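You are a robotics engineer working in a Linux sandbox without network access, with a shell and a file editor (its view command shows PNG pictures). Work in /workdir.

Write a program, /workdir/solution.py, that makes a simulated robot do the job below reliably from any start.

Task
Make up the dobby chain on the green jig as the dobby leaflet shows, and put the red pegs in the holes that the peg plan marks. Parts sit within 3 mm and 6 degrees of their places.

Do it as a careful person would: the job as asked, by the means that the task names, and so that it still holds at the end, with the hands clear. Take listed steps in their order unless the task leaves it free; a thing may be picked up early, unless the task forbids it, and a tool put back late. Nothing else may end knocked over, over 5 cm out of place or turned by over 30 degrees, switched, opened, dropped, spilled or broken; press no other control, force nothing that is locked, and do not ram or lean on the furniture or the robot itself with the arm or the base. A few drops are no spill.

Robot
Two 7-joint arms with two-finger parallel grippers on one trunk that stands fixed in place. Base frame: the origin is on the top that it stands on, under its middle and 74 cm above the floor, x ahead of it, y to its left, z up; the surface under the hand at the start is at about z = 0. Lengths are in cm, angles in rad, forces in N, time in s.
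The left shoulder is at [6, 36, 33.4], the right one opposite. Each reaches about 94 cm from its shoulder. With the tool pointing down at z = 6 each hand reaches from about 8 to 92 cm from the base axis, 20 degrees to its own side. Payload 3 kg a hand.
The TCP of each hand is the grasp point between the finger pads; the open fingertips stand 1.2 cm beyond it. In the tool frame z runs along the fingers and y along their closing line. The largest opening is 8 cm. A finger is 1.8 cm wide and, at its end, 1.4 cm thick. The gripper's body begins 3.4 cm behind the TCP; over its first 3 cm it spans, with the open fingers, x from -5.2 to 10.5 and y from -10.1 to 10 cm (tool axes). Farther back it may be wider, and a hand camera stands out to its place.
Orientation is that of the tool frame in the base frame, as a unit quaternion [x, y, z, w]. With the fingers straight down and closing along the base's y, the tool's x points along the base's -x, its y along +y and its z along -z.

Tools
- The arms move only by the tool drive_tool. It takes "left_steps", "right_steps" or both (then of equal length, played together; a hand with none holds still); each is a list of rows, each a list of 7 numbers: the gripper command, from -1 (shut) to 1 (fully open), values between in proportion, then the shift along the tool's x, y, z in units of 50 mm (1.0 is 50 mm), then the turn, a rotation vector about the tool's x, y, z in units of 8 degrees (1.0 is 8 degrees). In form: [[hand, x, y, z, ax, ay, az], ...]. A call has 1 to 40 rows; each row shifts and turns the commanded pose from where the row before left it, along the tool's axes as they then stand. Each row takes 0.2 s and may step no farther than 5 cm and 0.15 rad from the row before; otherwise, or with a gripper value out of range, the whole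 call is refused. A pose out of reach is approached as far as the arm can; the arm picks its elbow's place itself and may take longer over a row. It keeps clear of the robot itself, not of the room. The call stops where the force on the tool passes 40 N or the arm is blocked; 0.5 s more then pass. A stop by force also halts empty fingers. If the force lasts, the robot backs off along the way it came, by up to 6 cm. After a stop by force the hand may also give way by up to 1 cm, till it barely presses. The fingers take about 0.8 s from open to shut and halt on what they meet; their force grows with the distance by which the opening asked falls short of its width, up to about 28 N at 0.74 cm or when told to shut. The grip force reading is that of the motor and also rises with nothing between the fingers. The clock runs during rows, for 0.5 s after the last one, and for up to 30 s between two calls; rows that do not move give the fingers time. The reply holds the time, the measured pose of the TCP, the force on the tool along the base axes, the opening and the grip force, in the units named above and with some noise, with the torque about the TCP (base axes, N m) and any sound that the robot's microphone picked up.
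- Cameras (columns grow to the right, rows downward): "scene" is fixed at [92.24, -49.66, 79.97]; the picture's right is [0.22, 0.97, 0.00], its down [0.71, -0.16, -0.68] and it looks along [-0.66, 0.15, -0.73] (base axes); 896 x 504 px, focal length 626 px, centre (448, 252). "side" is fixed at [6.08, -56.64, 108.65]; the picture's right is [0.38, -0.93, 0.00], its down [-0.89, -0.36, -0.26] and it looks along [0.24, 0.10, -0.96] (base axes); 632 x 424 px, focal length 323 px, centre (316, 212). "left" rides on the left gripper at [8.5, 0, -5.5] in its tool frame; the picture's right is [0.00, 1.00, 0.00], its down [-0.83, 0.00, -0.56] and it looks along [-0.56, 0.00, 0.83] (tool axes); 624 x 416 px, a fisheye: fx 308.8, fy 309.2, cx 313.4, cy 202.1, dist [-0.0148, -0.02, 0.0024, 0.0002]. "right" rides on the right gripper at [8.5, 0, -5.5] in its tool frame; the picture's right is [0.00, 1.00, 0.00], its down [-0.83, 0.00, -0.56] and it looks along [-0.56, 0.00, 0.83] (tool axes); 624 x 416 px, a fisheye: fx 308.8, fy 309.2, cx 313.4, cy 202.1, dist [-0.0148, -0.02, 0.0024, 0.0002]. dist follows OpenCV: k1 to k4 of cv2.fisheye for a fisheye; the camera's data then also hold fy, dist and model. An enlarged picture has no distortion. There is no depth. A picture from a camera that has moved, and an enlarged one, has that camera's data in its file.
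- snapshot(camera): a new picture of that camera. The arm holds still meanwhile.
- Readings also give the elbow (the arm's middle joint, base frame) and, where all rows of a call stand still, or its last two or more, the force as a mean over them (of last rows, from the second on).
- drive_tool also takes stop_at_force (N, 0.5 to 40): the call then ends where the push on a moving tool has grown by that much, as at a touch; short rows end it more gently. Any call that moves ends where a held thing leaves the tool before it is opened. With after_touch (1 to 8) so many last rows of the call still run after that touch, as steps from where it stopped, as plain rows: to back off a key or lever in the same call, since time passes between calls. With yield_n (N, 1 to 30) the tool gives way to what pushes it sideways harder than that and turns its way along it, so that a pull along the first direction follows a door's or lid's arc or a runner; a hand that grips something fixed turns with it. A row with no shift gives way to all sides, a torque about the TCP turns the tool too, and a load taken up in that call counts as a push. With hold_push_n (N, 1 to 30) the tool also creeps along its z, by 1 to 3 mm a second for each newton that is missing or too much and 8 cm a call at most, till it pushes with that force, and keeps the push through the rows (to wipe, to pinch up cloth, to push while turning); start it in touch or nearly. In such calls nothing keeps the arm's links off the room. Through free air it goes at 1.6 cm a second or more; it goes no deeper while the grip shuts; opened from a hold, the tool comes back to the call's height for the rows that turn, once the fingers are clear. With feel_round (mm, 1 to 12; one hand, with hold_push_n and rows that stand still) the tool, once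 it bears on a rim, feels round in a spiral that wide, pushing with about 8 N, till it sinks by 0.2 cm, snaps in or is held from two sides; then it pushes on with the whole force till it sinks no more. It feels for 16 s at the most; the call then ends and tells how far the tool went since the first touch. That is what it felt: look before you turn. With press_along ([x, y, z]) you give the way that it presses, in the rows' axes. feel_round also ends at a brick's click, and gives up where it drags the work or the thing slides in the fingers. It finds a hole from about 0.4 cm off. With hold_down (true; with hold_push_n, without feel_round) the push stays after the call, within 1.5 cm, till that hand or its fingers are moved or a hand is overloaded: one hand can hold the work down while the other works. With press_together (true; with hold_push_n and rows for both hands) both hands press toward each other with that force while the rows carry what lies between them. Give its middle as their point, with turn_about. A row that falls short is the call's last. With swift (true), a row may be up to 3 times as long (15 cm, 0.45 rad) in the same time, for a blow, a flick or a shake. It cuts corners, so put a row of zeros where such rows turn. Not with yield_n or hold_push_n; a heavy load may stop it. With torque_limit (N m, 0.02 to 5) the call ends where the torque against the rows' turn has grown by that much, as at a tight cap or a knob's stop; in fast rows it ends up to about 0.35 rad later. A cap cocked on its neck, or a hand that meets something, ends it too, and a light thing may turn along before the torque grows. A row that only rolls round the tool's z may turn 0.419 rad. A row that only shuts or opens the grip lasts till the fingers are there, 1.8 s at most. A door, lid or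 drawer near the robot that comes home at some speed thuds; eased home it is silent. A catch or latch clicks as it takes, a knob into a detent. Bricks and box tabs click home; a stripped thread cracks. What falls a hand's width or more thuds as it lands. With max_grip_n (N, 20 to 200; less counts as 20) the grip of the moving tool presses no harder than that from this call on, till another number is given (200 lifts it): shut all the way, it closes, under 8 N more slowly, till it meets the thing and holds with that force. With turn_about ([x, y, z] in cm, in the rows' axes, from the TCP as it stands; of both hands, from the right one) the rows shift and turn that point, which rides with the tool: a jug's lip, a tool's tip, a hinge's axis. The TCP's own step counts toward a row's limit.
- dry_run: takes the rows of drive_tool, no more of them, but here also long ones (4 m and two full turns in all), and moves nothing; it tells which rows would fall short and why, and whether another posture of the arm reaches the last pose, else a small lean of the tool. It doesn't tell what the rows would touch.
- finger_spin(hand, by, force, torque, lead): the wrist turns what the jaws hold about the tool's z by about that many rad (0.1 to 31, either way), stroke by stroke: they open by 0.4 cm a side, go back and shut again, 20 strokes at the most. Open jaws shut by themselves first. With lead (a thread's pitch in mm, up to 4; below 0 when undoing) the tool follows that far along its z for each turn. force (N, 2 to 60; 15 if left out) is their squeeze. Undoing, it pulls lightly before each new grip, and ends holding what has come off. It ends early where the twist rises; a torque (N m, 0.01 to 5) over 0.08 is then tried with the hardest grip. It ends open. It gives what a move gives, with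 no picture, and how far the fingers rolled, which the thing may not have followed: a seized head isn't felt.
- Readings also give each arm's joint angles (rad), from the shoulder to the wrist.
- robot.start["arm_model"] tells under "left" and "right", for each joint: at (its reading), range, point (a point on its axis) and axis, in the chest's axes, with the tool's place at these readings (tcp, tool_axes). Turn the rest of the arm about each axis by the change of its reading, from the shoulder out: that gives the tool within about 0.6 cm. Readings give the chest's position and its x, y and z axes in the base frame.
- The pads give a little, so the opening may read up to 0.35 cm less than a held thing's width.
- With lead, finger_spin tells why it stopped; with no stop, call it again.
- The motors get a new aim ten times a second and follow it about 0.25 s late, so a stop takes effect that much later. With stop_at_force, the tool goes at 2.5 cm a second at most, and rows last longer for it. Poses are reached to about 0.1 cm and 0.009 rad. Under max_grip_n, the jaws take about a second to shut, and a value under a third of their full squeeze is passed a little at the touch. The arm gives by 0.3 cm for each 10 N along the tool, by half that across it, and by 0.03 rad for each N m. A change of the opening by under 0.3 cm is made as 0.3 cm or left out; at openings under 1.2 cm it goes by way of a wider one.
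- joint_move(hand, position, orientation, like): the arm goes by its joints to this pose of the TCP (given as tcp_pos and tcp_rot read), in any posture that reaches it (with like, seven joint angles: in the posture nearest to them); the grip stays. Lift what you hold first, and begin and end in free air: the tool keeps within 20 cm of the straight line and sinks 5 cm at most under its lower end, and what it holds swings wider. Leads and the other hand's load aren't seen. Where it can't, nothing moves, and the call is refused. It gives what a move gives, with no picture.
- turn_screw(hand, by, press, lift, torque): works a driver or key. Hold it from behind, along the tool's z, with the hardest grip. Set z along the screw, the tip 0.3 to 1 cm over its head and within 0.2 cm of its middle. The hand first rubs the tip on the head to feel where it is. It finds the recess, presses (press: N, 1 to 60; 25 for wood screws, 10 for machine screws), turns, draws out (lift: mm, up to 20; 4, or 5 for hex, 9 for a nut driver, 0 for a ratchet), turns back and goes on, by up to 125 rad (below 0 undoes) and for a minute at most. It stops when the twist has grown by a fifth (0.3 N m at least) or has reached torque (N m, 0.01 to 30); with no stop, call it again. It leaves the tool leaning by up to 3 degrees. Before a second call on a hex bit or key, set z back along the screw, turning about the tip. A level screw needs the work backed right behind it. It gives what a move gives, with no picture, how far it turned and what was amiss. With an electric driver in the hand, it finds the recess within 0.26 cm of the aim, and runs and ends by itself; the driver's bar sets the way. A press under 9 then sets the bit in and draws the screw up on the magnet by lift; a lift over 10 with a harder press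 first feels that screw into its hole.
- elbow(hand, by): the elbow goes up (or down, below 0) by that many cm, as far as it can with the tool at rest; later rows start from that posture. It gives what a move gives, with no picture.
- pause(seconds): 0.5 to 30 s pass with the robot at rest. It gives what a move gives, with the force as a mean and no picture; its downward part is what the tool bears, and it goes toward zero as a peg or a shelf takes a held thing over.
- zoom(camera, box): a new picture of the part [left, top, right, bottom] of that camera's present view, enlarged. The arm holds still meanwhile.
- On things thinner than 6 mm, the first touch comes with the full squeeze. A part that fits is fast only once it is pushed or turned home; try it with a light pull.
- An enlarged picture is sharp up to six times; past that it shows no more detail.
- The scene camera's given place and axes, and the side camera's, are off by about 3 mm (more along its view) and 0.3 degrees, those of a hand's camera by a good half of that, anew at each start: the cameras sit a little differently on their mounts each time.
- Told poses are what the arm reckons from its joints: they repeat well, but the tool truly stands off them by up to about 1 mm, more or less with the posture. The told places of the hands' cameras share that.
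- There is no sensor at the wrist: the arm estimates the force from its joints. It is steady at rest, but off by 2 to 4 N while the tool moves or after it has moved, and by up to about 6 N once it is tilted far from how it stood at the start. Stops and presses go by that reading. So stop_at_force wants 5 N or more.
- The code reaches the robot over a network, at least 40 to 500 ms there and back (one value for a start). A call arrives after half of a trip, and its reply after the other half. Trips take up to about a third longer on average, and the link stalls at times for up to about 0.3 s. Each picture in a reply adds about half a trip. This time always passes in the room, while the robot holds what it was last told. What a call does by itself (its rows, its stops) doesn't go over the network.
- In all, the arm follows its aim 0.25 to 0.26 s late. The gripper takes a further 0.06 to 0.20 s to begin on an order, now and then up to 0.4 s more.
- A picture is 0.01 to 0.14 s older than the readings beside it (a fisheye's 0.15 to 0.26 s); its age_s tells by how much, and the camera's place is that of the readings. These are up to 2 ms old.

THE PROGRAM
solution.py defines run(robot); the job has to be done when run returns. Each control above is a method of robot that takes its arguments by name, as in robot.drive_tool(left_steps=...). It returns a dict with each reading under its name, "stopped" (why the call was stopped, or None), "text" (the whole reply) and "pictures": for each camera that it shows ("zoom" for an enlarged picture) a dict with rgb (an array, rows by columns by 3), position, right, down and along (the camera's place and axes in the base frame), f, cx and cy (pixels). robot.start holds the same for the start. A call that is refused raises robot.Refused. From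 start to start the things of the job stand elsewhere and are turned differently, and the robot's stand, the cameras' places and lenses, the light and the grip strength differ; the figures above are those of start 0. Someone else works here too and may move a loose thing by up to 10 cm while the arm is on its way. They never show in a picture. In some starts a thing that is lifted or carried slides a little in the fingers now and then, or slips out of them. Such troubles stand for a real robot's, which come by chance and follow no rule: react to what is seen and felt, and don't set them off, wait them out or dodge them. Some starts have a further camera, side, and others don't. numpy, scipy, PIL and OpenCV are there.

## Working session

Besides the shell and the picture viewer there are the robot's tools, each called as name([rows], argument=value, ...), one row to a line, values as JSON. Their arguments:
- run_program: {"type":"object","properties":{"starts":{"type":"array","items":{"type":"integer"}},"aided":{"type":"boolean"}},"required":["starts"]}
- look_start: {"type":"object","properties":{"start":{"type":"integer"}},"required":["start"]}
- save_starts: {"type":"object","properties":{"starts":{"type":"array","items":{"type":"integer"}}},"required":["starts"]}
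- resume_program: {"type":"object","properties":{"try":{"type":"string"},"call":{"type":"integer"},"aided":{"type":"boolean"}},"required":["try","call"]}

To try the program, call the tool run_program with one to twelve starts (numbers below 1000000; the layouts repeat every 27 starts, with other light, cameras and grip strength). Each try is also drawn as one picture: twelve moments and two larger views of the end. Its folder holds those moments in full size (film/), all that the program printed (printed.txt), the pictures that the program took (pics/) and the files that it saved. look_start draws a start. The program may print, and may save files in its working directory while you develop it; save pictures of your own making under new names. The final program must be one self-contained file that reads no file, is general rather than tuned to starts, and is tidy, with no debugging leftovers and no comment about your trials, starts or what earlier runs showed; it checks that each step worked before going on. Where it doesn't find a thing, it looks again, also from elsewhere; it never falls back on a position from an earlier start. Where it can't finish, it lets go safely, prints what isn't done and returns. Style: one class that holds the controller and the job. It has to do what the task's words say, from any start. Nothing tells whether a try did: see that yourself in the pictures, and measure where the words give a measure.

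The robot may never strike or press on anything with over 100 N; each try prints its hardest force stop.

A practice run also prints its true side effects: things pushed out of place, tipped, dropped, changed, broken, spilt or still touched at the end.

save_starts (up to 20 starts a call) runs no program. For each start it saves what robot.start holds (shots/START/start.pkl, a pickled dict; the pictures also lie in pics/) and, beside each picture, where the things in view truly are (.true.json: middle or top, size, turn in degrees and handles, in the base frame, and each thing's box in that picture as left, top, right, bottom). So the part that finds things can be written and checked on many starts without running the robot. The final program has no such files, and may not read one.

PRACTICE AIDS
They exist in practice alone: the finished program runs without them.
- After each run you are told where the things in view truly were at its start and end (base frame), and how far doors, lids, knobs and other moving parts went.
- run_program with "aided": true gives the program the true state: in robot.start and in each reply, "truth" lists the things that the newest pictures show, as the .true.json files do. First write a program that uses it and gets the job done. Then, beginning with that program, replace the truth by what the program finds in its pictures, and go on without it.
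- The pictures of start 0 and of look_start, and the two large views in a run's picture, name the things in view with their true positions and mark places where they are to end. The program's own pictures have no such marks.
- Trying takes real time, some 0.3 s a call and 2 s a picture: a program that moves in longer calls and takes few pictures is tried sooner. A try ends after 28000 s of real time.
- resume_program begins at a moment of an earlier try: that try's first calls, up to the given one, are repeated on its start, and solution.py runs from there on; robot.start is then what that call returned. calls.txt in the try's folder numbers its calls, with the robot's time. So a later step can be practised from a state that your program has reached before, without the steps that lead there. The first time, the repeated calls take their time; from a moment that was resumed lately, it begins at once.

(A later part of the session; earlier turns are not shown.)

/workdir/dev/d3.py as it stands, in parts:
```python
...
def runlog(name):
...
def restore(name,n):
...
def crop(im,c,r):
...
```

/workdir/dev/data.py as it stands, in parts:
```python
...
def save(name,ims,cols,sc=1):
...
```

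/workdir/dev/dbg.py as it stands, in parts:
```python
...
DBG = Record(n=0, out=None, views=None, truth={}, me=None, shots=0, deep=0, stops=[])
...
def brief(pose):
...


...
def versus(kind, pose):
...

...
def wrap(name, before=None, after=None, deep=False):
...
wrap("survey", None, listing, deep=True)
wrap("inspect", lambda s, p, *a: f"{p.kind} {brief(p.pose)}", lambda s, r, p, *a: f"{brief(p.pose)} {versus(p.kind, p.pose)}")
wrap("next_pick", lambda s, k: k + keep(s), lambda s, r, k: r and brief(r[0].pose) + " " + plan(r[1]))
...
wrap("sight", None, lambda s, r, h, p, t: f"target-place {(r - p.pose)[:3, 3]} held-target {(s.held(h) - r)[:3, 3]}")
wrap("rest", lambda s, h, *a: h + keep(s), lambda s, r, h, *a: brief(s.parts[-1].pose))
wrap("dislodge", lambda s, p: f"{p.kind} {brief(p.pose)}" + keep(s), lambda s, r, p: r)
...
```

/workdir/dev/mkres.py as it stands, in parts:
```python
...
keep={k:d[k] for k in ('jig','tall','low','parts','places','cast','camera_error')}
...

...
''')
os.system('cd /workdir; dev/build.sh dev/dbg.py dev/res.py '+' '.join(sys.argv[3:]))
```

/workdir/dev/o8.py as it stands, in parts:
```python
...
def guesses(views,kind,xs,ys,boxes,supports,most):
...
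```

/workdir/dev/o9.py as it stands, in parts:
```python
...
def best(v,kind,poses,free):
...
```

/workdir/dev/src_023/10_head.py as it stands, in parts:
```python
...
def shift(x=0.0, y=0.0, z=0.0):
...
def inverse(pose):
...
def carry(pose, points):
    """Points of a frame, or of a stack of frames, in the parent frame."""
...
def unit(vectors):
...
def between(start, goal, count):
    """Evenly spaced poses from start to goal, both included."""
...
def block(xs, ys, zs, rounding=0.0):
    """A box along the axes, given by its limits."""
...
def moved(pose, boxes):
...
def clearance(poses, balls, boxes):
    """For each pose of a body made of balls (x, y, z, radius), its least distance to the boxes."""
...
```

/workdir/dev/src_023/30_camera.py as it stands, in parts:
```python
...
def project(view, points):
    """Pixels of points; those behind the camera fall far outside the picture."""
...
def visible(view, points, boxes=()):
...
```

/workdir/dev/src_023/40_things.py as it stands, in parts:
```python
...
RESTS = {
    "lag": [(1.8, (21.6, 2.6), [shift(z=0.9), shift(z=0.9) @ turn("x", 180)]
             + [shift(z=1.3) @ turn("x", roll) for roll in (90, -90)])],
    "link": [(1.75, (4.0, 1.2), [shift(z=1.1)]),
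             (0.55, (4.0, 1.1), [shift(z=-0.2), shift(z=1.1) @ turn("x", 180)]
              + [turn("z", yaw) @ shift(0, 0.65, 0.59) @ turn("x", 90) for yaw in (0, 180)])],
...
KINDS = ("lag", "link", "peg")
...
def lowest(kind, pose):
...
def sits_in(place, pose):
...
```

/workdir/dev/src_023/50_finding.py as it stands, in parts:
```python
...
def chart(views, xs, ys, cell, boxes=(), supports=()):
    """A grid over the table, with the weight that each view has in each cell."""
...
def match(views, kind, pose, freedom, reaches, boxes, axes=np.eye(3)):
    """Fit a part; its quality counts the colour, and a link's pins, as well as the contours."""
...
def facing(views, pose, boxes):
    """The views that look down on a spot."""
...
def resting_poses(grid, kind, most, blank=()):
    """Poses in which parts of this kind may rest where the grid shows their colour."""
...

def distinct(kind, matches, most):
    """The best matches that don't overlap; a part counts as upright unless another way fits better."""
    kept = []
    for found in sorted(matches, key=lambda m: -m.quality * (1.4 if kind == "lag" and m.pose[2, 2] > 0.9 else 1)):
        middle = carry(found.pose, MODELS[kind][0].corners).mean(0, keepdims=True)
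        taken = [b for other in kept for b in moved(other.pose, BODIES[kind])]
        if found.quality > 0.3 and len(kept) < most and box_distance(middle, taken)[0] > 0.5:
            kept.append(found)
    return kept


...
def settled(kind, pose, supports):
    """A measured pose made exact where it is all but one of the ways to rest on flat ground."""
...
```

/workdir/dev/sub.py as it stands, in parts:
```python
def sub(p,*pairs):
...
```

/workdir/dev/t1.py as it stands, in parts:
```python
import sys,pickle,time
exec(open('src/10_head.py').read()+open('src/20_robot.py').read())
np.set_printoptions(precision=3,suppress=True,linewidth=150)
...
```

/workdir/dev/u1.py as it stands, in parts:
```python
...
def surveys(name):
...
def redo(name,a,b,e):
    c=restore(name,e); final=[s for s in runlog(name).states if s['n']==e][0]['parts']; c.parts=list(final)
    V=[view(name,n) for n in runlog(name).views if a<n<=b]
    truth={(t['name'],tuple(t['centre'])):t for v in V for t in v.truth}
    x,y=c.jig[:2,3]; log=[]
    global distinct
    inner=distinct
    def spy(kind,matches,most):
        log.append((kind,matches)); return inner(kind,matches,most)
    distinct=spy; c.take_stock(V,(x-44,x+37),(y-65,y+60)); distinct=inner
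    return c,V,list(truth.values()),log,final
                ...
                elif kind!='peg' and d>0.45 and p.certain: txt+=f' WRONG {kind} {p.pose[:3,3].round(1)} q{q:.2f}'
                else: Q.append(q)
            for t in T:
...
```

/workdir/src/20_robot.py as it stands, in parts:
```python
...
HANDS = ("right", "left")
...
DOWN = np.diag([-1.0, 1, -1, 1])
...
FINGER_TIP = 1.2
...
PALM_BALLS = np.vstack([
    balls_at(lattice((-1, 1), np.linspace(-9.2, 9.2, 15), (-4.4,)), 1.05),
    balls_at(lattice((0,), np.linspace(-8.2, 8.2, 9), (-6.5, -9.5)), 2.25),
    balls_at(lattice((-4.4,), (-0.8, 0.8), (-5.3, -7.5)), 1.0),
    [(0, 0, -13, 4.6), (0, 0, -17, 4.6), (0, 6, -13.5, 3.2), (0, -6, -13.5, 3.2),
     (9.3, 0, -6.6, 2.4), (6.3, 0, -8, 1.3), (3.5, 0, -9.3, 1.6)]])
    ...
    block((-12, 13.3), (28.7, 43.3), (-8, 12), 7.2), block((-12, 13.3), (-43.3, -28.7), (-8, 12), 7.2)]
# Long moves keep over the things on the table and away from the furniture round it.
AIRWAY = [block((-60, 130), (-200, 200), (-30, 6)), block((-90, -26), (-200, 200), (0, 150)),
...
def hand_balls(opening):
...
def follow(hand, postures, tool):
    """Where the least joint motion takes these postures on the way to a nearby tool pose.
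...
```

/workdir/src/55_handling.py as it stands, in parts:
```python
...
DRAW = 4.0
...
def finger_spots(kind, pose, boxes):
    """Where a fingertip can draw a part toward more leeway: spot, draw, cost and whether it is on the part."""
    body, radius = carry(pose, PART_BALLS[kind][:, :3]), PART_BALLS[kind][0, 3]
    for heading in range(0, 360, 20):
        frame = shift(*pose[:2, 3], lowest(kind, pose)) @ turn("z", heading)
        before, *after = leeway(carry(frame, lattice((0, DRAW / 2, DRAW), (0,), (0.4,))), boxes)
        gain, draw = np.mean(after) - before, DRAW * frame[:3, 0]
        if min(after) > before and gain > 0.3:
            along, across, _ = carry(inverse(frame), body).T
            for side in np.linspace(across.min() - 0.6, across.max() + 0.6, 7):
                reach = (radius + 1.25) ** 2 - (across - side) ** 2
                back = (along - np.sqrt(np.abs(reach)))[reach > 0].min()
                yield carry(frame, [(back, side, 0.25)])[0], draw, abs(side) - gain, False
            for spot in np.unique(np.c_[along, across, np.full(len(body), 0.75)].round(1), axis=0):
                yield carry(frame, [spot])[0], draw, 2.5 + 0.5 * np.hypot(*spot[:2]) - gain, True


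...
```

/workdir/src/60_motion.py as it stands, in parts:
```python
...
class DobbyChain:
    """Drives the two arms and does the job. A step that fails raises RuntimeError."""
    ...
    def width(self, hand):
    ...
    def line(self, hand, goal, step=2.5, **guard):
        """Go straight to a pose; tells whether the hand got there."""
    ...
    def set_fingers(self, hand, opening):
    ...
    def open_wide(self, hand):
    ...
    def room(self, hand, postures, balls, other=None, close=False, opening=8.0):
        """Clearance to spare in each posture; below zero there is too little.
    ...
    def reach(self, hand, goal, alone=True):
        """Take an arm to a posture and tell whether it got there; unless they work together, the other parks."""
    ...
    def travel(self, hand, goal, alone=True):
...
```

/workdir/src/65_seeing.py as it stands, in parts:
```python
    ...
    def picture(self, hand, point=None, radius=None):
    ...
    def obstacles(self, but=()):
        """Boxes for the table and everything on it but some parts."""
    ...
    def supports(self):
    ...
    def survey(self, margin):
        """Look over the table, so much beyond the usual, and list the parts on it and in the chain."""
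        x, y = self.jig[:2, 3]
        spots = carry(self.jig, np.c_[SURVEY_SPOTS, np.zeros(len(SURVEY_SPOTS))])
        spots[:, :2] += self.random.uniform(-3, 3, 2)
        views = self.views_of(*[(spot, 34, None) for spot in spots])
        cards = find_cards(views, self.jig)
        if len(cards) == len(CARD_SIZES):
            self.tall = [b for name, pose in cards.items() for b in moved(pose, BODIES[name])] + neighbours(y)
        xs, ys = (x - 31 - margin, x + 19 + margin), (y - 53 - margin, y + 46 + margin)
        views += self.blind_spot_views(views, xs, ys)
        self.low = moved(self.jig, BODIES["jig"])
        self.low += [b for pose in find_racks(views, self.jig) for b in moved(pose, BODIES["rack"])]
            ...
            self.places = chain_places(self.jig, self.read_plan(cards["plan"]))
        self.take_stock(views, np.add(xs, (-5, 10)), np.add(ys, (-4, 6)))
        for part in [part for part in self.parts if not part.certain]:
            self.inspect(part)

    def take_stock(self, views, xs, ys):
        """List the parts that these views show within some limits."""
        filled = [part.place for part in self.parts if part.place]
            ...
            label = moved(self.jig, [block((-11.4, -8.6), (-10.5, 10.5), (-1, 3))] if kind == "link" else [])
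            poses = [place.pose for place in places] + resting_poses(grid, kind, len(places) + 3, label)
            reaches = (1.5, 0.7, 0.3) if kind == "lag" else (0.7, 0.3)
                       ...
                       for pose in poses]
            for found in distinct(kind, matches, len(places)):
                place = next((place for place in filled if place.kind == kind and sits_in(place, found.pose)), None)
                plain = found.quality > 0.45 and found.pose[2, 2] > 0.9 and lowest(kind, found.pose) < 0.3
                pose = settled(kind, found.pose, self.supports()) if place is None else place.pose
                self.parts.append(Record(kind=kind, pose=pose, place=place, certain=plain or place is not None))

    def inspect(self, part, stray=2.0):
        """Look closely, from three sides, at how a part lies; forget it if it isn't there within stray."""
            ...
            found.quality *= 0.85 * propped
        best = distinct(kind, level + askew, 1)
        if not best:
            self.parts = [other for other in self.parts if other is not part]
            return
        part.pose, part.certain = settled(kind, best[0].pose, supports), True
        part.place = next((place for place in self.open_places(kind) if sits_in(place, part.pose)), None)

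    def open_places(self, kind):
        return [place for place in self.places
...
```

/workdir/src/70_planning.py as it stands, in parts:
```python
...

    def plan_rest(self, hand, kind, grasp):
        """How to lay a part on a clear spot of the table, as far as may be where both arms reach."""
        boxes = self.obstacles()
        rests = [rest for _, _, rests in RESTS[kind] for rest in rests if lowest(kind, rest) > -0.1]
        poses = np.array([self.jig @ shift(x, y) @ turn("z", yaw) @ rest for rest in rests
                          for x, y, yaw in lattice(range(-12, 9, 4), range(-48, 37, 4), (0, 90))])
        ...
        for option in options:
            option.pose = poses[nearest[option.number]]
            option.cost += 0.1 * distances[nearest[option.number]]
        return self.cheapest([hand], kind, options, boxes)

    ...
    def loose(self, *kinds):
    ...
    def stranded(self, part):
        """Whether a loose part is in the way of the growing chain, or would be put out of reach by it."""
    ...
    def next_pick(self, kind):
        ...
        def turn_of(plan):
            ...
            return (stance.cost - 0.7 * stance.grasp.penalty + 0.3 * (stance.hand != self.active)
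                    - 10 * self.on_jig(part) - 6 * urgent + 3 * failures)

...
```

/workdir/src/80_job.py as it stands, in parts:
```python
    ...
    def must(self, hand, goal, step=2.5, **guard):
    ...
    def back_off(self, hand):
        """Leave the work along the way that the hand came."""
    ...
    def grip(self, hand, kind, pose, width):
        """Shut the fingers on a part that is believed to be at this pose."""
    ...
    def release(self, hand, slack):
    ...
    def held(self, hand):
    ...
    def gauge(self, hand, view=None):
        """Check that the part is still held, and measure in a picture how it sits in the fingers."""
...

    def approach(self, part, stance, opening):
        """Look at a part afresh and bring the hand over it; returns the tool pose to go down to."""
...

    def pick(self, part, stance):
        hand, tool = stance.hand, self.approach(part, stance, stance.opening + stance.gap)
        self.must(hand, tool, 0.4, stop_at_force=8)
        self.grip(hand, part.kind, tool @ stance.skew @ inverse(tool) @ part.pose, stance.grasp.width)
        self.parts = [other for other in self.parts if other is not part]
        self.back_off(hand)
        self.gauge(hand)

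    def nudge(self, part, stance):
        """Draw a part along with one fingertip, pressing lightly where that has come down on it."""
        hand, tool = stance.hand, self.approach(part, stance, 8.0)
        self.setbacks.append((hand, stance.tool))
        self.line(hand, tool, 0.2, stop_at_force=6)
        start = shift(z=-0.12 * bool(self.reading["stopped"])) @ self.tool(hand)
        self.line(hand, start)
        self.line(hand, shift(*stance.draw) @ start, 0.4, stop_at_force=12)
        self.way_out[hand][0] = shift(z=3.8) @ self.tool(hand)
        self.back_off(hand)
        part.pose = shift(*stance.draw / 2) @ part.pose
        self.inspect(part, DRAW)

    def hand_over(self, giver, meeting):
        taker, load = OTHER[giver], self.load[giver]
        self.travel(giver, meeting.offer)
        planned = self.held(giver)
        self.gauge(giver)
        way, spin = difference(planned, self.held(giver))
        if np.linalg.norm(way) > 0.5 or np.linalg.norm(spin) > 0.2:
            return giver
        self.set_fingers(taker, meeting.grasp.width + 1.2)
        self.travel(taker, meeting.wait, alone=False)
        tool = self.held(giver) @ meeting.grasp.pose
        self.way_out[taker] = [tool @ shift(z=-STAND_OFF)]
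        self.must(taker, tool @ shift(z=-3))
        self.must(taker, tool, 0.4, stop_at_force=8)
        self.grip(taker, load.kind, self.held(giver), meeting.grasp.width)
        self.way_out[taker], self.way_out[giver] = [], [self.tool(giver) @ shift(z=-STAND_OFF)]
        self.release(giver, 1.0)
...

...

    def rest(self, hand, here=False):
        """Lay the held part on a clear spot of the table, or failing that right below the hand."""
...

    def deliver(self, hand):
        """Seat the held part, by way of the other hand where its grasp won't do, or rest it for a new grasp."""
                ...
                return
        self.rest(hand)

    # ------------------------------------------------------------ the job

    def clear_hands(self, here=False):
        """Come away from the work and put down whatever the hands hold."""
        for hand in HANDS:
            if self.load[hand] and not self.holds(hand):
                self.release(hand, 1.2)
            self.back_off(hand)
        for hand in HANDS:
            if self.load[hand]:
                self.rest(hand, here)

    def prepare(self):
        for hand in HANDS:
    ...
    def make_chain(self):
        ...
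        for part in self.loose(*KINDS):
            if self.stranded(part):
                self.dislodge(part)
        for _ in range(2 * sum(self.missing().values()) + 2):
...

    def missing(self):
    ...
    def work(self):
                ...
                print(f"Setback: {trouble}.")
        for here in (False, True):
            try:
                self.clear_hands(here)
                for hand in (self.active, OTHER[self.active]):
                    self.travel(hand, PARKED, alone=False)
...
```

```bash
cd /workdir; cat > /tmp/e4.py <<'EOF'
exec(open('dev/sub.py').read())
s=open('src/80_job.py').read()
a=s.index('    def approach('); b=s.index('    def hand_over(')
s=s[:a]+'''    def pick(self, part, stance):
        hand, kind = stance.hand, part.kind
        self.travel(hand, stance.posture)
        self.open_wide(hand)
        view = self.picture(hand, *(() if kind == "lag" else (part.pose[:3, 3], 5)))
        found = match([view], kind, part.pose, (0.4, 0.4, 0, 0, 0, 5), (0.8, 0.3, 0.15), self.obstacles(but=[part])[1:])
        if found.quality < (0.17 if kind == "link" else 0.3):
            raise RuntimeError(f"a {kind} is no longer where it was seen")
        moved_by = found.pose @ inverse(part.pose)
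        tool, over = moved_by @ stance.tool, moved_by @ stance.over
        self.set_fingers(hand, stance.opening + stance.gap)
        self.way_out[hand] = [over, stance.hover]
        self.must(hand, over)
        self.must(hand, tool, 0.4, stop_at_force=8)
        self.grip(hand, kind, tool @ stance.skew @ inverse(tool) @ found.pose, stance.grasp.width)
        self.parts = [other for other in self.parts if other is not part]
        self.back_off(hand)
        self.gauge(hand)

    def nudge(self, part, stance):
        """Draw a part along with one fingertip, pressing lightly where that has come down on it."""
        hand = stance.hand
        self.setbacks.append((hand, stance.tool))
        self.travel(hand, stance.posture)
        self.open_wide(hand)
        self.way_out[hand] = [stance.over, stance.hover]
        self.must(hand, stance.over)
        self.line(hand, stance.tool, 0.2, stop_at_force=6)
        start = shift(z=-0.12 * bool(self.reading["stopped"])) @ self.tool(hand)
        self.line(hand, start)
        self.line(hand, shift(*stance.draw) @ start, 0.4, stop_at_force=12)
        self.way_out[hand][0] = shift(z=3.8) @ self.tool(hand)
        self.back_off(hand)
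        part.pose = shift(*stance.draw / 2) @ part.pose
        self.inspect(part, DRAW)

'''+s[b:]
a=s.index('    def rest('); b=s.index('    def deliver(')
s=s[:a]+'''    def rest(self, hand):
        """Lay the held part on a clear spot of the table and look how it has come to lie."""
        load = self.load[hand]
        stance = self.plan_rest(hand, load.kind, load) or self.plan_rest(hand, load.kind, load, hanging=True)
        if not stance:
            raise RuntimeError(f"no spot was found to lay a {load.kind} on")
        self.travel(hand, stance.posture)
        self.way_out[hand] = [stance.over, stance.hover]
        self.must(hand, stance.over, 1.0, stop_at_force=10)
        self.line(hand, shift(z=-0.15) @ stance.tool, 0.25, stop_at_force=6)
        part = Record(kind=load.kind, pose=settled(load.kind, self.held(hand), self.supports()), place=None)
        self.release(hand, 1.0)
        self.back_off(hand)
        self.parts.append(part)
        self.inspect(part, 3.0)

'''+s[b:]
open('src/80_job.py','w').write(s)
sub('80_job.py',
'''    def clear_hands(self, here=False):
        """Come away from the work and put down whatever the hands hold."""
''','''    def clear_hands(self):
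        """Come away from the work and put down whatever the hands hold."""
''',
"                self.rest(hand, here)\n", '''                self.rest(hand)

    def let_go(self, hand):
        """The last resort: lower a held part as far as the hand and arm stay clear, and open."""
        start, posture = self.tool(hand), self.posture(hand)
        for tool in between(start, shift(z=-lowest(self.load[hand].kind, self.held(hand))) @ start, 30):
            posture = follow(hand, posture, tool)
            if not (clearance(tool, hand_balls(self.width(hand) + 1), self.obstacles()) > 0
                    and np.isfinite(posture).all() and self.room(hand, posture, PALM_BALLS, close=True) > 0):
                break
            self.way_out[hand] = [tool, start]
        if self.way_out[hand]:
            self.line(hand, self.way_out[hand].pop(0), 0.3, stop_at_force=6)
        self.release(hand, 1.0)
''',
"""        for here in (False, True):
            try:
                self.clear_hands(here)
""","""        for last in (False, True):
            try:
                for hand in HANDS:
                    if last and self.load[hand]:
                        self.let_go(hand)
                self.clear_hands()
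""")
sub('70_planning.py',
'''    def plan_rest(self, hand, kind, grasp):
        """How to lay a part on a clear spot of the table, as far as may be where both arms reach."""
        boxes = self.obstacles()
        rests = [rest for _, _, rests in RESTS[kind] for rest in rests if lowest(kind, rest) > -0.1]
''','''    def plan_rest(self, hand, kind, grasp, hanging=False):
        """How to lay a part on a clear spot of the table, as far as may be where both arms reach.

        It goes down in one of its ways to rest, or else just as it hangs from the upright hand.
        """
        boxes = self.obstacles()
        rests = [rest for _, _, rests in RESTS[kind] for rest in rests if lowest(kind, rest) > -0.1]
        if hanging:
            pose = DOWN @ inverse(grasp.pose)
            rests = [shift(z=max(-lowest(kind, pose), FINGER_TIP + 0.2)) @ pose]
''',
"""            option.pose = poses[nearest[option.number]]
""","")
sub('55_handling.py',
"""draw, abs(side) - gain, False
            for spot in np.unique(np.c_[along, across, np.full(len(body), 0.75)].round(1), axis=0):
                yield carry(frame, [spot])[0], draw, 2.5 + 0.5 * np.hypot(*spot[:2]) - gain, True
""","""draw, 1.5 * abs(side) - gain, False
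            for (x, y), ahead in product(np.unique(np.c_[along, across].round(1), axis=0), (0, 0.4)):
                yield carry(frame, [(x + ahead, y, 0.75)])[0], draw, 1 + 0.5 * abs(y) + ahead - gain, True
""")
EOF
python3 /tmp/e4.py; python3 dev/n1.py 023_start18:95 023_start18:800 023_start13:800 023_start23:930 025_start13:129 025_start13:282
```

```text
023_start18:95 peg [ 13.33 -44.63   1.8 ] [0. 0. 1.] 0 0.3s 0.3s
023_start18:95 peg [ 17.33 -31.97   0.6 ] [-1.  0.  0.] 10 0.5s 0.5s
    left finger [ 17.71 -31.46   1.16] draw [2.   3.46 0.  ] cost -1.0 price -0.2 z [-0.24  0.   -0.97] y [-0. -1.  0.]
023_start18:800 peg [ 17.33 -31.98   0.6 ] [-1.  0.  0.] 0 0.7s 0.7s
023_start13:800 link [ 13.28 -27.59   1.1 ] [0. 0. 1.] 22 0.5s 0.5s
    left finger [ 12.44 -26.14   1.52] draw [0.69 3.94 0.  ] cost -0.5 price 0.1 z [-0.65 -0.24 -0.72] y [-0.34  0.94  0.  ]
023_start23:930 link [ 12.47 -25.93   1.1 ] [ 0.  0. -1.] 157 0.6s 0.6s
    left finger [ 12.13 -25.9    1.31] draw [2.   3.46 0.  ] cost -1.5 price -0.9 z [-0.38 -0.22 -0.9 ] y [ 0.5  -0.87  0.  ]
025_start13:129 link [ 14.8  -29.39   1.1 ] [0. 0. 1.] 4 0.4s 0.4s
    left finger [ 14.42 -27.89   1.52] draw [0.69 3.94 0.  ] cost -0.4 price 0.7 z [-0.6  -0.35 -0.72] y [-0.5   0.87  0.  ]
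025_start13:282 link [ 16.04 -31.58   1.1 ] [ 0.  0. -1.] 0 0.4s 0.4s
```

```bash
cat /tmp/bash_jobs.1000/fd4a86efa3f0/stdout | cut -c1-200
```

```text
start11 31 |4 0.59 |6 0.56 |10 0.55
start11 744 |4 0.39 |6 0.48 |10 0.65
start13 33 |4 0.58 |6 0.49 |10 0.46
start13 220 |4 0.48 |6 0.39 |10 0.45
start13 330 |4 0.56 |6 0.41 |10 0.47
start13 487 |4 0.48 FALSE link [-6. 55.2 1.1] q0.46 MISS link [ 13.3 -27.6 1.1] q-1.00 |6 0.37 |10 0.49
start13 678 |4 0.48 |6 0.49 |10 0.49
start13 745 |4 0.52 |6 0.50 |10 0.53
start14 32 |4 0.56 |6 0.52 |10 0.47
start14 329 |4 0.41 |6 0.44 |10 0.44
start14 685 |4 0.32 |6 0.42 |10 0.48
start15 33 |4 0.56 FALSE link [ 6.7 -44.7 1.1] q0.30 MISS link [ 35.3 -32.9 0.6] q-1.00 |6 0.48 |10 0.44
start15 144 |4 0.45 FALSE link [ 6.4 -44.7 1.1] q0.32 MISS link [ 35.3 -32.9 0.6] q-1.00 |6 0.43 |10 0.47
start15 787 |4 0.34 |6 0.43 |10 0.54
start16 32 |4 0.57 |6 0.62 |10 0.55
start16 657 |4 0.46 |6 0.49 |10 0.64
start17 32 |4 0.53 |6 0.39 |10 0.48
start17 115 |4 0.47 |6 0.47 |10 0.45
start17 384 |4 0.44 |6 0.47 |10 0.48
start17 541 |4 0.46 MISS link [ 54.3 -56.8 1.1] q-1.00 |5 0.47 |10 0.50
start17 574 |4 0.45 FALSE link [-6.5 54.9 0.6] q0.33 MISS link [ 54.3 -56.8 1.1] q0.32 |6 0.49 |10 0.48
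start17 643 |4 0.45 |6 0.44 |10 0.49
start18 33 |4 0.64 MISS link [ 34. -68.5 1.1] q-1.00 |5 0.60 |10 0.50
start18 123 |4 0.63 |6 0.52 |10 0.51
start18 744 |4 0.42 |6 0.51 |10 0.53
start18 783 |4 0.42 |6 0.54 |10 0.56
start18 820 |4 0.42 |6 0.51 |10 0.52
start18 858 |4 0.42 |6 0.52 |10 0.52
start19 34 |4 0.57 |6 0.57 |10 0.51
start19 264 |4 0.55 |6 0.51 |10 0.51
start19 728 |4 0.37 |6 0.44 |10 0.60
start20 33 |4 0.57 |6 0.52 |10 0.40
start20 712 |4 0.35 |6 0.40 |10 0.52
start21 34 |4 0.58 |6 0.39 |10 0.46
start21 171 |4 0.52 FALSE link [-6.1 52.3 1.1] q0.34 MISS link [44.4 -7.1 1.1] q0.33 |6 0.46 |10 0.45
start21 363 |4 0.49 |6 0.41 |10 0.47
start21 450 |4 0.49 |6 0.39 |10 0.47
start21 610 |4 0.45 |6 0.36 |10 0.46
start21 750 |4 0.49 MISS link [40.5 25.4 0.6] q-1.00 |5 0.40 |10 0.47
start23 34 |4 0.53 |6 0.40 |10 0.47
start23 174 |4 0.43 |6 0.38 |10 0.44
start23 278 |4 0.44 |6 0.40 |10 0.46
start23 504 |4 0.48 |6 0.37 |10 0.46
start23 623 |4 0.42 FALSE link [-6. 47.6 1.1] q0.33 MISS link [ 37.5 -43.3 1.1] q0.31 |6 0.40 |10 0.46
start23 830 |4 0.49 FALSE link [-5.7 58.8 1.1] q0.35 MISS link [ 37.5 -43.3 1.1] q0.27 |6 0.38 |10 0.47
start6 33 |4 0.58 MISS link [39.3 -7.7 0.6] q-1.00 |5 0.50 |10 0.50
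start6 298 |4 0.46 MISS link [ 33.3 -33.5 0.6] q-1.00 |5 0.49 |10 0.50
start6 781 |4 0.35 |6 0.44 |10 0.58
```

```bash
cd /workdir; cat > dev/u2.py <<'EOF'
# crops of a spot in a logged survey: run:a:x:y:z
exec(open('/workdir/dev/u1.py').read().split("if __name__")[0])
ims=[]
for arg in sys.argv[1:]:
    name,a,*p=arg.split(':'); p=np.array(p,float); a,b,e=[s for s in surveys(name) if s[0]==int(a)][0]
    V=[view(name,n) for n in runlog(name).views if a<n<=b]; c=restore(name,e)
    V=sorted([v for v in V if visible(v,p[None]+(0,0,.6),c.obstacles()[1:]+[])[0] or visible(v,p[None]+(0,0,1.2),())[0]],key=lambda v:-unit(v.origin-p)[2])[:4]; row=[]
    for v in V:
        px=project(v,p); row+=[crop(v.rgb,px,26),crop(np.dstack([(255*v.maps['brass']).astype(np.uint8)]*3),px,26)]
    print(arg,[round(unit(v.origin-p)[2],2) for v in V]); ims+=row+[np.zeros((52,52,3),np.uint8)]*(8-len(row))
save('/workdir/dev/v.png',ims,8,2.2)
EOF
python3 dev/u2.py 023_start15:33:35.3:-32.9:0.6 023_start21:750:40.5:25.4:0.6 023_start6:33:39.3:-7.7:0.6 023_start6:298:33.3:-33.5:0.6 023_start18:33:34:-68.5:1.1 023_start13:487:13.3:-27.6:1.1 023_start23:830:37.5:-43.3:1.1 023_start21:171:44.4:-7.1:1.1
```

```text
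023_start15:33:35.3:-32.9:0.6 [np.float64(1.0), np.float64(0.89), np.float64(0.79), np.float64(0.63)]
023_start21:750:40.5:25.4:0.6 [np.float64(0.96), np.float64(0.89), np.float64(0.87), np.float64(0.81)]
023_start6:33:39.3:-7.7:0.6 [np.float64(0.99), np.float64(0.89), np.float64(0.82), np.float64(0.79)]
023_start6:298:33.3:-33.5:0.6 [np.float64(0.93), np.float64(0.93), np.float64(0.78), np.float64(0.65)]
023_start18:33:34:-68.5:1.1 [np.float64(0.98), np.float64(0.89), np.float64(0.76), np.float64(0.72)]
023_start13:487:13.3:-27.6:1.1 [np.float64(0.96), np.float64(0.87), np.float64(0.68), np.float64(0.62)]
023_start23:830:37.5:-43.3:1.1 [np.float64(0.95), np.float64(0.89), np.float64(0.73), np.float64(0.59)]
023_start21:171:44.4:-7.1:1.1 [np.float64(1.0), np.float64(0.98), np.float64(0.8), np.float64(0.79)]
```

View /workdir/dev/v.png

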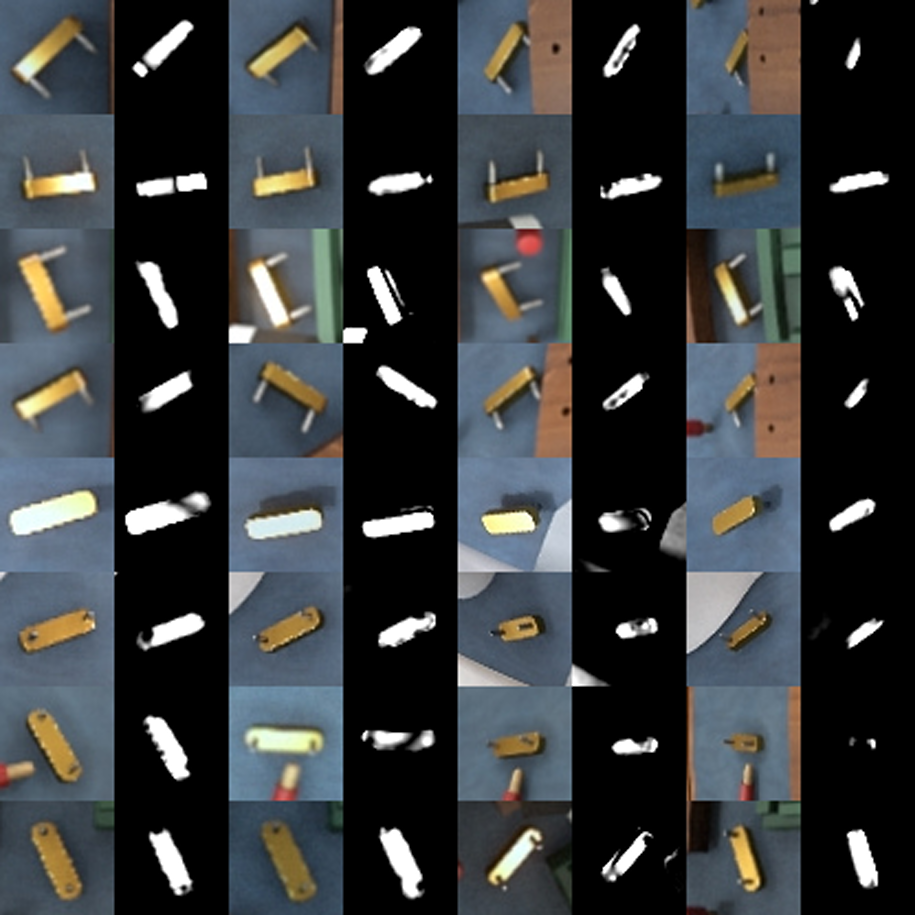

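```bash
cd /workdir; cat > /tmp/e5.py <<'EOF'
exec(open('dev/sub.py').read())
sub('50_finding.py',
"def distinct(kind, matches, most):","def distinct(kind, matches, most, least):",
"found.quality > 0.3 and len(kept)","found.quality > least and len(kept)")
sub('65_seeing.py',
"""        xs, ys = (x - 31 - margin, x + 19 + margin), (y - 53 - margin, y + 46 + margin)
""","""        xs, ys = (max(x - 31 - margin, REAR_EDGE), x + 19 + margin), (y - 53 - margin, y + 46 + margin)
""",
"""        self.take_stock(views, np.add(xs, (-5, 10)), np.add(ys, (-4, 6)))
        for part in [part for part in self.parts if not part.certain]:
            self.inspect(part)
""","""        self.take_stock(views, (REAR_EDGE, xs[1] + 10), np.add(ys, (-4, 6)))
        for part in [part for part in self.parts if not part.certain]:
            wanted = sum(place.kind == part.kind for place in self.places)
            if sum(other.certain for other in self.parts if other.kind == part.kind) < wanted:
                self.inspect(part)
            else:
                self.forget(part)
""",
'''"""List the parts that these views show within some limits."""''',
'''"""List the parts that these views show within some limits, and a few that they may show."""''',
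"resting_poses(grid, kind, len(places) + 3, label)","resting_poses(grid, kind, len(places) + 10, label)",
"""            for found in distinct(kind, matches, len(places)):
""","""            for place, found in zip(places, matches):
                found.quality *= 1.5 if any(place is other for other in filled) and sits_in(place, found.pose) else 1
            for rank, found in enumerate(distinct(kind, matches, len(places) + 2, 0.22)):
""",
"""plain = found.quality > 0.45 and found.pose[2, 2] > 0.9 and lowest(kind, found.pose) < 0.3
""","""plain = (found.quality > 0.45 and rank < len(places) and found.pose[2, 2] > 0.9
                         and lowest(kind, found.pose) < 0.3)
""",
"""        best = distinct(kind, level + askew, 1)
        if not best:
            self.parts = [other for other in self.parts if other is not part]
            return
""","""        best = distinct(kind, level + askew, 1, 0.3)
        if not best:
            self.forget(part)
            return
""",
"""    def open_places(self, kind):""","""    def forget(self, part):
        self.parts = [other for other in self.parts if other is not part]

    def open_places(self, kind):""")
sub('80_job.py',"        self.parts = [other for other in self.parts if other is not part]\n","        self.forget(part)\n")
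sub('20_robot.py',"# Long moves keep over","REAR_EDGE = -4.0\n# Long moves keep over")
d=open('dev/u1.py').read()
d=d.replace("def spy(kind,matches,most):","def spy(kind,matches,*a):").replace("inner(kind,matches,most)","inner(kind,matches,*a)").replace("(x-44,x+37)","(REAR_EDGE,x+37)").replace("[:6]:","[:int(os.environ.get('N',6))]:")
d=d.replace("else: Q.append(q)","elif d<1.6 or kind=='peg': Q.append(q)")
open('dev/u1.py','w').write(d)
EOF
python3 /tmp/e5.py; (N=4 python3 dev/u1.py '023_start1[35]' '023_start6' > /tmp/u1a.txt 2>&1 &  python3 dev/u1.py '023_start2[13]' > /tmp/u1b.txt 2>&1; wait); cat /tmp/u1a.txt /tmp/u1b.txt | sed -E 's/ +/ /g'
```

```text
start13 33 FALSE lag [15.8 38.9 0.9] q0.45 FALSE lag [43.8 -3.1 0.9] q0.28 |6 0.58 FALSE link [52.7 21.9 1.1] q0.26 |7 0.48 |12 0.22
start13 220 |4 0.48 FALSE link [ 6.4 -44.6 1.1] q0.25 |7 0.44 |11 0.26
start13 330 FALSE lag [33.2 16.9 3.1] q0.23 FALSE lag [39.6 -6.5 1.3] q0.22 |6 0.56 FALSE link [ 6.9 -43.9 1.1] q0.33 FALSE link [ 36.5 -19.5 1.1] q0.24 |8 0.41 |10 0.47
start13 487 |4 0.48 FALSE link [ 6.6 -44.1 1.1] q0.34 FALSE link [ 5.3 -43.6 1.1] q0.27 |8 0.38 |12 0.31
start15 33 FALSE lag [51.9 47. 0.9] q0.37 |5 0.56 FALSE link [ 6.1 -44.6 1.1] q0.36 FALSE link [ 5.1 -43.8 0.6] q0.22 |8 0.48 |12 0.26
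start15 144 FALSE lag [51.6 47. 0.9] q0.35 FALSE lag [50.4 22.7 0.9] q0.23 |6 0.45 FALSE link [ 6.1 -44.6 1.1] q0.36 |7 0.43 |11 0.25
start15 787 |4 0.51 FALSE link [ 6.3 -44.6 1.1] q0.33 FALSE link [66.4 4.8 1.1] q0.24 |8 0.65 |11 0.24
start6 33 FALSE lag [17.7 39.1 0.9] q0.34 FALSE lag [52.9 45.3 0.9] q0.25 |6 0.58 FALSE link [52.5 -1.5 1.1] q0.33 FALSE link [ 53.1 -27.8 1.1] q0.32 |8 0.49 |12 0.24
start6 298 |4 0.46 FALSE link [ 5.3 -28.2 0.6] q0.24 FALSE link [ 6.5 -27.4 1.1] q0.23 |8 0.48 |12 0.22
start6 781 |4 0.52 FALSE link [53.1 14.6 1.1] q0.29 FALSE link [ 6.7 -27.3 1.1] q0.28 |8 0.65 |11 0.26
start21 34 FALSE lag [17. 42.4 0.9] q0.30 |5 0.58 FALSE link [ 5.8 -43.7 0.6] q0.24 FALSE link [ 6.6 -44.8 1.1] q0.23 |8 0.39 |12 0.22
start21 171 FALSE lag [53.7 35.1 0.9] q0.28 |5 0.52 |7 0.39 |11 0.24
start21 363 |4 0.49 FALSE link [ 5.1 -43.5 0.6] q0.27 FALSE link [ 6.4 -44.8 1.1] q0.25 |8 0.41 |11 0.27
start21 450 |4 0.49 FALSE link [ 6.4 -44.7 1.1] q0.26 FALSE link [ 4.2 -43.7 1.1] q0.25 |8 0.40 |11 0.24
start21 610 |4 0.45 |6 0.43 |10 0.46
start21 750 FALSE lag [31.2 -4.5 2.7] q0.22 |5 0.49 FALSE link [ 4.9 -44. 0.6] q0.25 |7 0.38 |11 0.24
start23 34 |4 0.53 FALSE link [ 5.3 -44.2 0.6] q0.23 |7 0.40 |12 0.23
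start23 174 FALSE lag [19.7 39.1 0.9] q0.24 |5 0.43 FALSE link [ 6.3 -44.6 1.1] q0.30 FALSE link [-4.8 24.2 1.1] q0.23 |8 0.47 |11 0.25
start23 278 |4 0.44 FALSE link [ 6.5 -44.6 1.1] q0.25 |7 0.40 |12 0.24
start23 504 |4 0.48 FALSE link [ 6.8 -44.3 1.1] q0.33 |8 0.37 |10 0.45
start23 623 |4 0.42 FALSE link [52.6 17.6 1.1] q0.31 |8 0.31 |12 0.24
start23 830 |4 0.49 |6 0.27 |10 0.47
```

```bash
cd /workdir; cat > /tmp/e6.py <<'EOF'
exec(open('dev/sub.py').read())
s=open('src/65_seeing.py').read()
a=s.index('        self.take_stock(views, (REAR'); b=s.index('    def inspect(')
s=s[:a]+'''        spares = self.take_stock(views, (REAR_EDGE, xs[1] + 10), np.add(ys, (-4, 6)))
        for part in [part for part in self.parts if not part.certain]:
            self.inspect(part)
        for part in spares:
            if sum(other.certain for other in self.loose(part.kind)) < len(self.open_places(part.kind)):
                self.parts.append(part)
                self.inspect(part)

    def take_stock(self, views, xs, ys):
        """List the parts that these views show within some limits; returns the next best guesses."""
        filled = [part.place for part in self.parts if part.place]
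        self.parts, spares = [], []
        for kind in KINDS:
            places = [place for place in self.places if place.kind == kind]
            boxes, supports = self.obstacles()[1:], self.supports()
            grid = chart(views, xs, ys, 0.3 if kind == "lag" else 0.2, boxes, supports)
            label = moved(self.jig, [block((-11.4, -8.6), (-10.5, 10.5), (-1, 3))] if kind == "link" else [])
            poses = [place.pose for place in places] + resting_poses(grid, kind, len(places) + 10, label)
            reaches = (1.5, 0.7, 0.3) if kind == "lag" else (0.7, 0.3)
            matches = [match(facing(views, pose, boxes), kind, pose, (0.5, 0.5, 0.15, 0, 0, 8), reaches, boxes)
                       for pose in poses]
            for found in matches:
                found.place = next((place for place in filled if place.kind == kind and sits_in(place, found.pose)), None)
                found.quality *= 1.5 if found.place else 1
            for rank, found in enumerate(distinct(kind, matches, len(places) + 2, 0.22)):
                plain = found.quality > 0.45 and found.pose[2, 2] > 0.9 and lowest(kind, found.pose) < 0.3
                pose = found.place.pose if found.place else settled(kind, found.pose, supports)
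                part = Record(kind=kind, pose=pose, place=found.place, certain=plain or found.place is not None)
                (self.parts if rank < len(places) else spares).append(part)
        return spares

'''+s[b:]
open('src/65_seeing.py','w').write(s)
sub('65_seeing.py',"settled(kind, best[0].pose, supports), True","settled(kind, best[0].pose, supports), best[0].quality > 0.4")
sub('70_planning.py',"+ 3 * failures)","+ 3 * failures + 8 * (not part.certain))")
sub('80_job.py',"place=None)\n","place=None, certain=False)\n")
sub('80_job.py',"            if self.stranded(part):\n","            if part.certain and self.stranded(part):\n")
d=open('dev/dbg.py').read()
d=d.replace('''f"{brief(p.pose)} {versus(p.kind, p.pose)}")''','''f"{brief(p.pose)} {'sure' if p.certain else 'UNSURE'} {'' if any(p is o for o in s.parts) else 'GONE'} {versus(p.kind, p.pose)}")''')
d=d.replace('wrap("rest", lambda s, h, *a: h + keep(s), lambda s, r, h, *a: brief(s.parts[-1].pose))','wrap("rest", lambda s, h, *a: h + keep(s), lambda s, r, h, *a: "")')
open('dev/dbg.py','w').write(d)
EOF
python3 /tmp/e6.py; cat > dev/short.py <<'EOF'


_deliver = DobbyChain.deliver
def deliver(self, hand):
    _deliver(self, hand)
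    if STOP(self): raise KeyboardInterrupt
DobbyChain.deliver = deliver
STOP = lambda self: "link" not in self.missing()
_run = run
def run(robot):
    try: _run(robot)
    except KeyboardInterrupt: print("stopped early", DBG.n)
EOF
python3 dev/mkres.py 023_start13 745 dev/short.py
```

```text
(no output)
```

resume_program(try="023_start13", call=745, aided=true)

```text
start 13: the program ran to its end; ended at 2814 s after 524 calls; force stops 0; side effects: none; picture: runs/026_start13/film.png
truly, at the start (base frame, cm): dobby lag middle [20.6, 25.0, 0.9], turned 17.0 degrees; dobby lag middle [46.6, 10.0, 0.9], turned -102.0 degrees; dobby lag middle [28.1, 36.3, 0.9], turned -11.0 degrees; dobby lag middle [31.1, 45.9, 0.9], turned 4.0 degrees; brass link middle [15.0, -26.1, 1.1], turned -139.0 degrees; brass link middle [35.9, -21.2, 1.1], turned -70.0 degrees; brass link middle [11.4, -19.5, 1.1], turned 114.0 degrees; brass link middle [48.9, -6.7, 1.1], turned -40.0 degrees; brass link middle [9.2, -14.0, 1.1], turned -91.0 degrees; brass link middle [46.7, -21.3, 1.1], turned 72.0 degrees; dobby peg middle [24.2, -34.5, 1.8], turned -142.0 degrees; dobby peg middle [15.3, -10.9, 1.8], turned -55.0 degrees; dobby peg middle [32.9, -33.7, 1.8], turned 117.0 degrees; dobby peg middle [16.5, 2.2, 1.8], turned -34.0 degrees; dobby peg middle [25.9, -6.3, 1.8], turned -6.0 degrees; dobby peg middle [20.0, 16.5, 1.8], turned -6.0 degrees
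truly, at the end (base frame, cm): dobby lag middle [40.1, 7.0, 2.7], turned 90.0 degrees; dobby lag middle [31.3, 7.0, 2.7], turned -90.0 degrees; dobby lag middle [26.9, 7.0, 2.7], turned -90.0 degrees; dobby lag middle [35.7, 7.0, 2.7], turned -90.0 degrees; brass link middle [33.4, 16.6, 3.4], turned -90.0 degrees; brass link middle [29.1, 16.6, 3.4], turned -89.0 degrees; brass link middle [37.9, -2.5, 3.4], turned -91.0 degrees; brass link middle [33.5, -2.6, 3.4], turned -90.0 degrees; brass link middle [37.9, 16.6, 3.4], turned 89.0 degrees; brass link middle [29.1, -2.6, 3.4], turned 91.0 degrees; dobby peg middle [24.2, -34.5, 1.8], turned -142.0 degrees; dobby peg middle [15.3, -10.9, 1.8], turned -55.0 degrees; dobby peg middle [32.9, -33.7, 1.8], turned 117.0 degrees; dobby peg middle [16.5, 2.2, 1.8], turned -34.0 degrees; dobby peg middle [25.9, -6.3, 1.8], turned -6.0 degrees; dobby peg middle [20.0, 16.5, 1.8], turned -6.0 degrees
Setback: no way was found to take hold of a link.
Setback: no way was found to take hold of a link.
Setback: the left hand closed on 0.0 cm instead of a link.
stopped early 524
```

```bash
cd /workdir; cat > dev/ev.sh <<'EOF'
# ev.sh run [from line] [n lines]: the events of a run
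grep -E '^\[[0-9]+\] (nudge|inspect done|set_aside done|dislodge|pick [lr]|insert done|rest [lr]|hand_over|survey done|!!)|stopped' runs/$1/dbg.txt | grep -v -E "stop_at_force': 8.*force|!! no route" | sed -E 's/ +/ /g; s/done [0-9.]+s/done/; s/\[ /[/g; s/ \]/]/g' | tail -n +${2:-1} | head -${3:-60} | cut -c1-${4:-150}
EOF
chmod +x dev/ev.sh; dev/ev.sh $(ls runs | tail -1)
```

```text
[48] survey done 
[48] dislodge link [13.3 -27.59 1.1] z[0. 0. 1.] yaw111.8
[48] set_aside done False
[48] nudge left draw [0.69 3.94 0.] cost -0.5 tool [11.5 -21.49 2.24] z[-0.65 -0.24 -0.72] yaw-160.0
[52] drive left 19 {'stop_at_force': 6} [11.49 -21.51 3.55] w 8.0 F [-0.4 1.9 0.] t 1741.0 stopped in row 15 (left hand): the force on the tool change
[66] inspect done [13.32 -27.48 1.1] z[0. 0. -1.] yaw111.7 sure | err [0.02 0.12 0.] tyaw 22.0 ttilt 180
[66] nudge done [13.32 -27.48 1.1] z[0. 0. -1.] yaw111.7
[66] set_aside done False
[66] nudge left draw [0.69 3.94 0.] cost -0.4 tool [10.07 -22.11 2.23] z[-0.53 -0.45 -0.72] yaw-140.0
[70] drive left 20 {'stop_at_force': 6} [10.06 -22.17 3.41] w 8.0 F [-0.1 1.7 1.9] t 1778.0 stopped in row 16 (left hand): the force on the tool chang
[84] inspect done [13.33 -27.5 1.1] z[0. 0. -1.] yaw111.8 sure | err [0.03 0.1 0.] tyaw 22.0 ttilt 180
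[84] nudge done [13.33 -27.5 1.1] z[0. 0. -1.] yaw111.8
[84] set_aside done False
[84] nudge right draw [2. 3.46 0.] cost -0.4 tool [10.24 -22.19 2.23] z[-0.53 -0.45 -0.72] yaw-140.0
[91] drive right 19 {'stop_at_force': 6} [10.26 -22.16 3.32] w 8.0 F [1.7 0.5 2.3] t 1829.5 stopped in row 16 (right hand): the force on the tool chan
[109] inspect done [13.4 -27.53 1.1] z[0. 0. -1.] yaw111.8 sure | err [0.1 0.07 0.] tyaw 22.0 ttilt 180
[109] nudge done [13.4 -27.53 1.1] z[0. 0. -1.] yaw111.8
[109] set_aside done False
[109] nudge left draw [-3.06 2.57 0.] cost 1.2 tool [14.64 -24.06 1.73] z[-0.65 -0.24 -0.72] yaw-160.0
[127] inspect done [11.96 -26.59 1.1] z[0. 0. -1.] yaw112.0 sure | err [0.16 0.01 0.] tyaw 22.0 ttilt 180
[127] nudge done [11.96 -26.59 1.1] z[0. 0. -1.] yaw112.0
[127] set_aside done False
[127] nudge left draw [2. 3.46 0.] cost -1.0 tool [8.52 -21.57 2.21] z[-0.34 -0.28 -0.9] yaw40.0
[131] drive left 20 {'stop_at_force': 6} [8.47 -21.61 3.56] w 8.0 F [-1.3 1. 1.4] t 1920.9 stopped in row 16 (left hand): the force on the tool change
[146] inspect done [12.07 -26.13 1.1] z[0. 0. -1.] yaw130.2 sure | err [0.07 0.07 0.] tyaw 40.0 ttilt 180
[146] nudge done [12.07 -26.13 1.1] z[0. 0. -1.] yaw130.2
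[146] dislodge done False
[195] survey done 
[195] dislodge link [12.01 -26.23 1.1] z[0. 0. 1.] yaw130.3
[195] set_aside done False
[195] nudge left draw [0.69 3.94 0.] cost -0.5 tool [9.87 -20.37 2.24] z[-0.65 -0.24 -0.72] yaw-160.0
[199] drive left 19 {'stop_at_force': 6} [9.9 -20.44 3.39] w 8.0 F [0.6 2.4 0.3] t 2091.0 stopped in row 17 (left hand): the force on the tool changed
[213] inspect done [12.03 -26.14 1.1] z[0. 0. -1.] yaw130.6 sure | err [0.03 0.06 0.] tyaw 41.0 ttilt 180
[213] nudge done [12.03 -26.14 1.1] z[0. 0. -1.] yaw130.6
[213] set_aside done False
[213] nudge left draw [0.69 3.94 0.] cost -0.6 tool [15.85 -25.79 2.21] z[-0.08 -0.43 -0.9] yaw80.0
[218] drive left 19 {'stop_at_force': 6} [15.91 -25.77 3.44] w 8.0 F [-0.4 0.6 2.5] t 2129.3 stopped in row 16 (left hand): the force on the tool chan
[234] inspect done [12.12 -25.71 1.1] z[0. 0. -1.] yaw144.2 sure | err [0.12 0.09 0.] tyaw 54.0 ttilt 180
[234] nudge done [12.12 -25.71 1.1] z[0. 0. -1.] yaw144.2
[234] set_aside done False
[234] nudge left draw [2. 3.46 0.] cost -0.8 tool [10.23 -22.63 2.21] z[-0.34 -0.28 -0.9] yaw40.0
[238] drive left 19 {'stop_at_force': 6} [10.3 -22.7 3.43] w 8.0 F [-1.3 0.8 1.3] t 2173.9 stopped in row 16 (left hand): the force on the tool change
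[253] inspect done [11.93 -26.03 1.1] z[0. 0. -1.] yaw147.5 sure | err [0.13 0.07 0.] tyaw 57.0 ttilt 180
[253] nudge done [11.93 -26.03 1.1] z[0. 0. -1.] yaw147.5
[253] set_aside done False
[253] nudge left draw [0.69 3.94 0.] cost -0.3 tool [7.47 -21.72 2.23] z[-0.45 -0.53 -0.72] yaw-130.0
[257] drive left 20 {'stop_at_force': 6} [7.53 -21.8 3.25] w 8.0 F [-0.8 0.7 2.8] t 2214.4 stopped in row 18 (left hand): the force on the tool change
[272] inspect done [11.89 -26.01 1.1] z[0. 0. -1.] yaw147.8 sure | err [0.09 0.09 0.] tyaw 58.0 ttilt 180
[272] nudge done [11.89 -26.01 1.1] z[0. 0. -1.] yaw147.8
[272] set_aside done False
[272] nudge left draw [3.06 2.57 0.] cost -0.5 tool [15.7 -24.02 2.23] z[0.12 -0.68 -0.72] yaw-80.0
[276] drive left 19 {'stop_at_force': 6} [15.66 -24.04 3.65] w 8.0 F [-2.3 1. 3.9] t 2254.2 stopped in row 14 (left hand): the force on the tool chang
[292] inspect done [11.94 -26.03 1.1] z[0. 0. -1.] yaw147.8 sure | err [0.14 0.07 0.] tyaw 58.0 ttilt 180
[292] nudge done [11.94 -26.03 1.1] z[0. 0. -1.] yaw147.8
[292] dislodge done False
[343] survey done 
[343] dislodge link [11.81 -26.08 1.1] z[0. 0. 1.] yaw147.8
[343] set_aside done False
[343] nudge left draw [-3.06 2.57 0.] cost 0.6 tool [12.73 -23.34 1.74] z[-0.6 -0.35 -0.72] yaw-150.0
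[362] inspect done [9.14 -24.03 1.1] z[0. 0. -1.] yaw153.2 sure | err [0.14 0.07 0.] tyaw 63.0 ttilt 180
```

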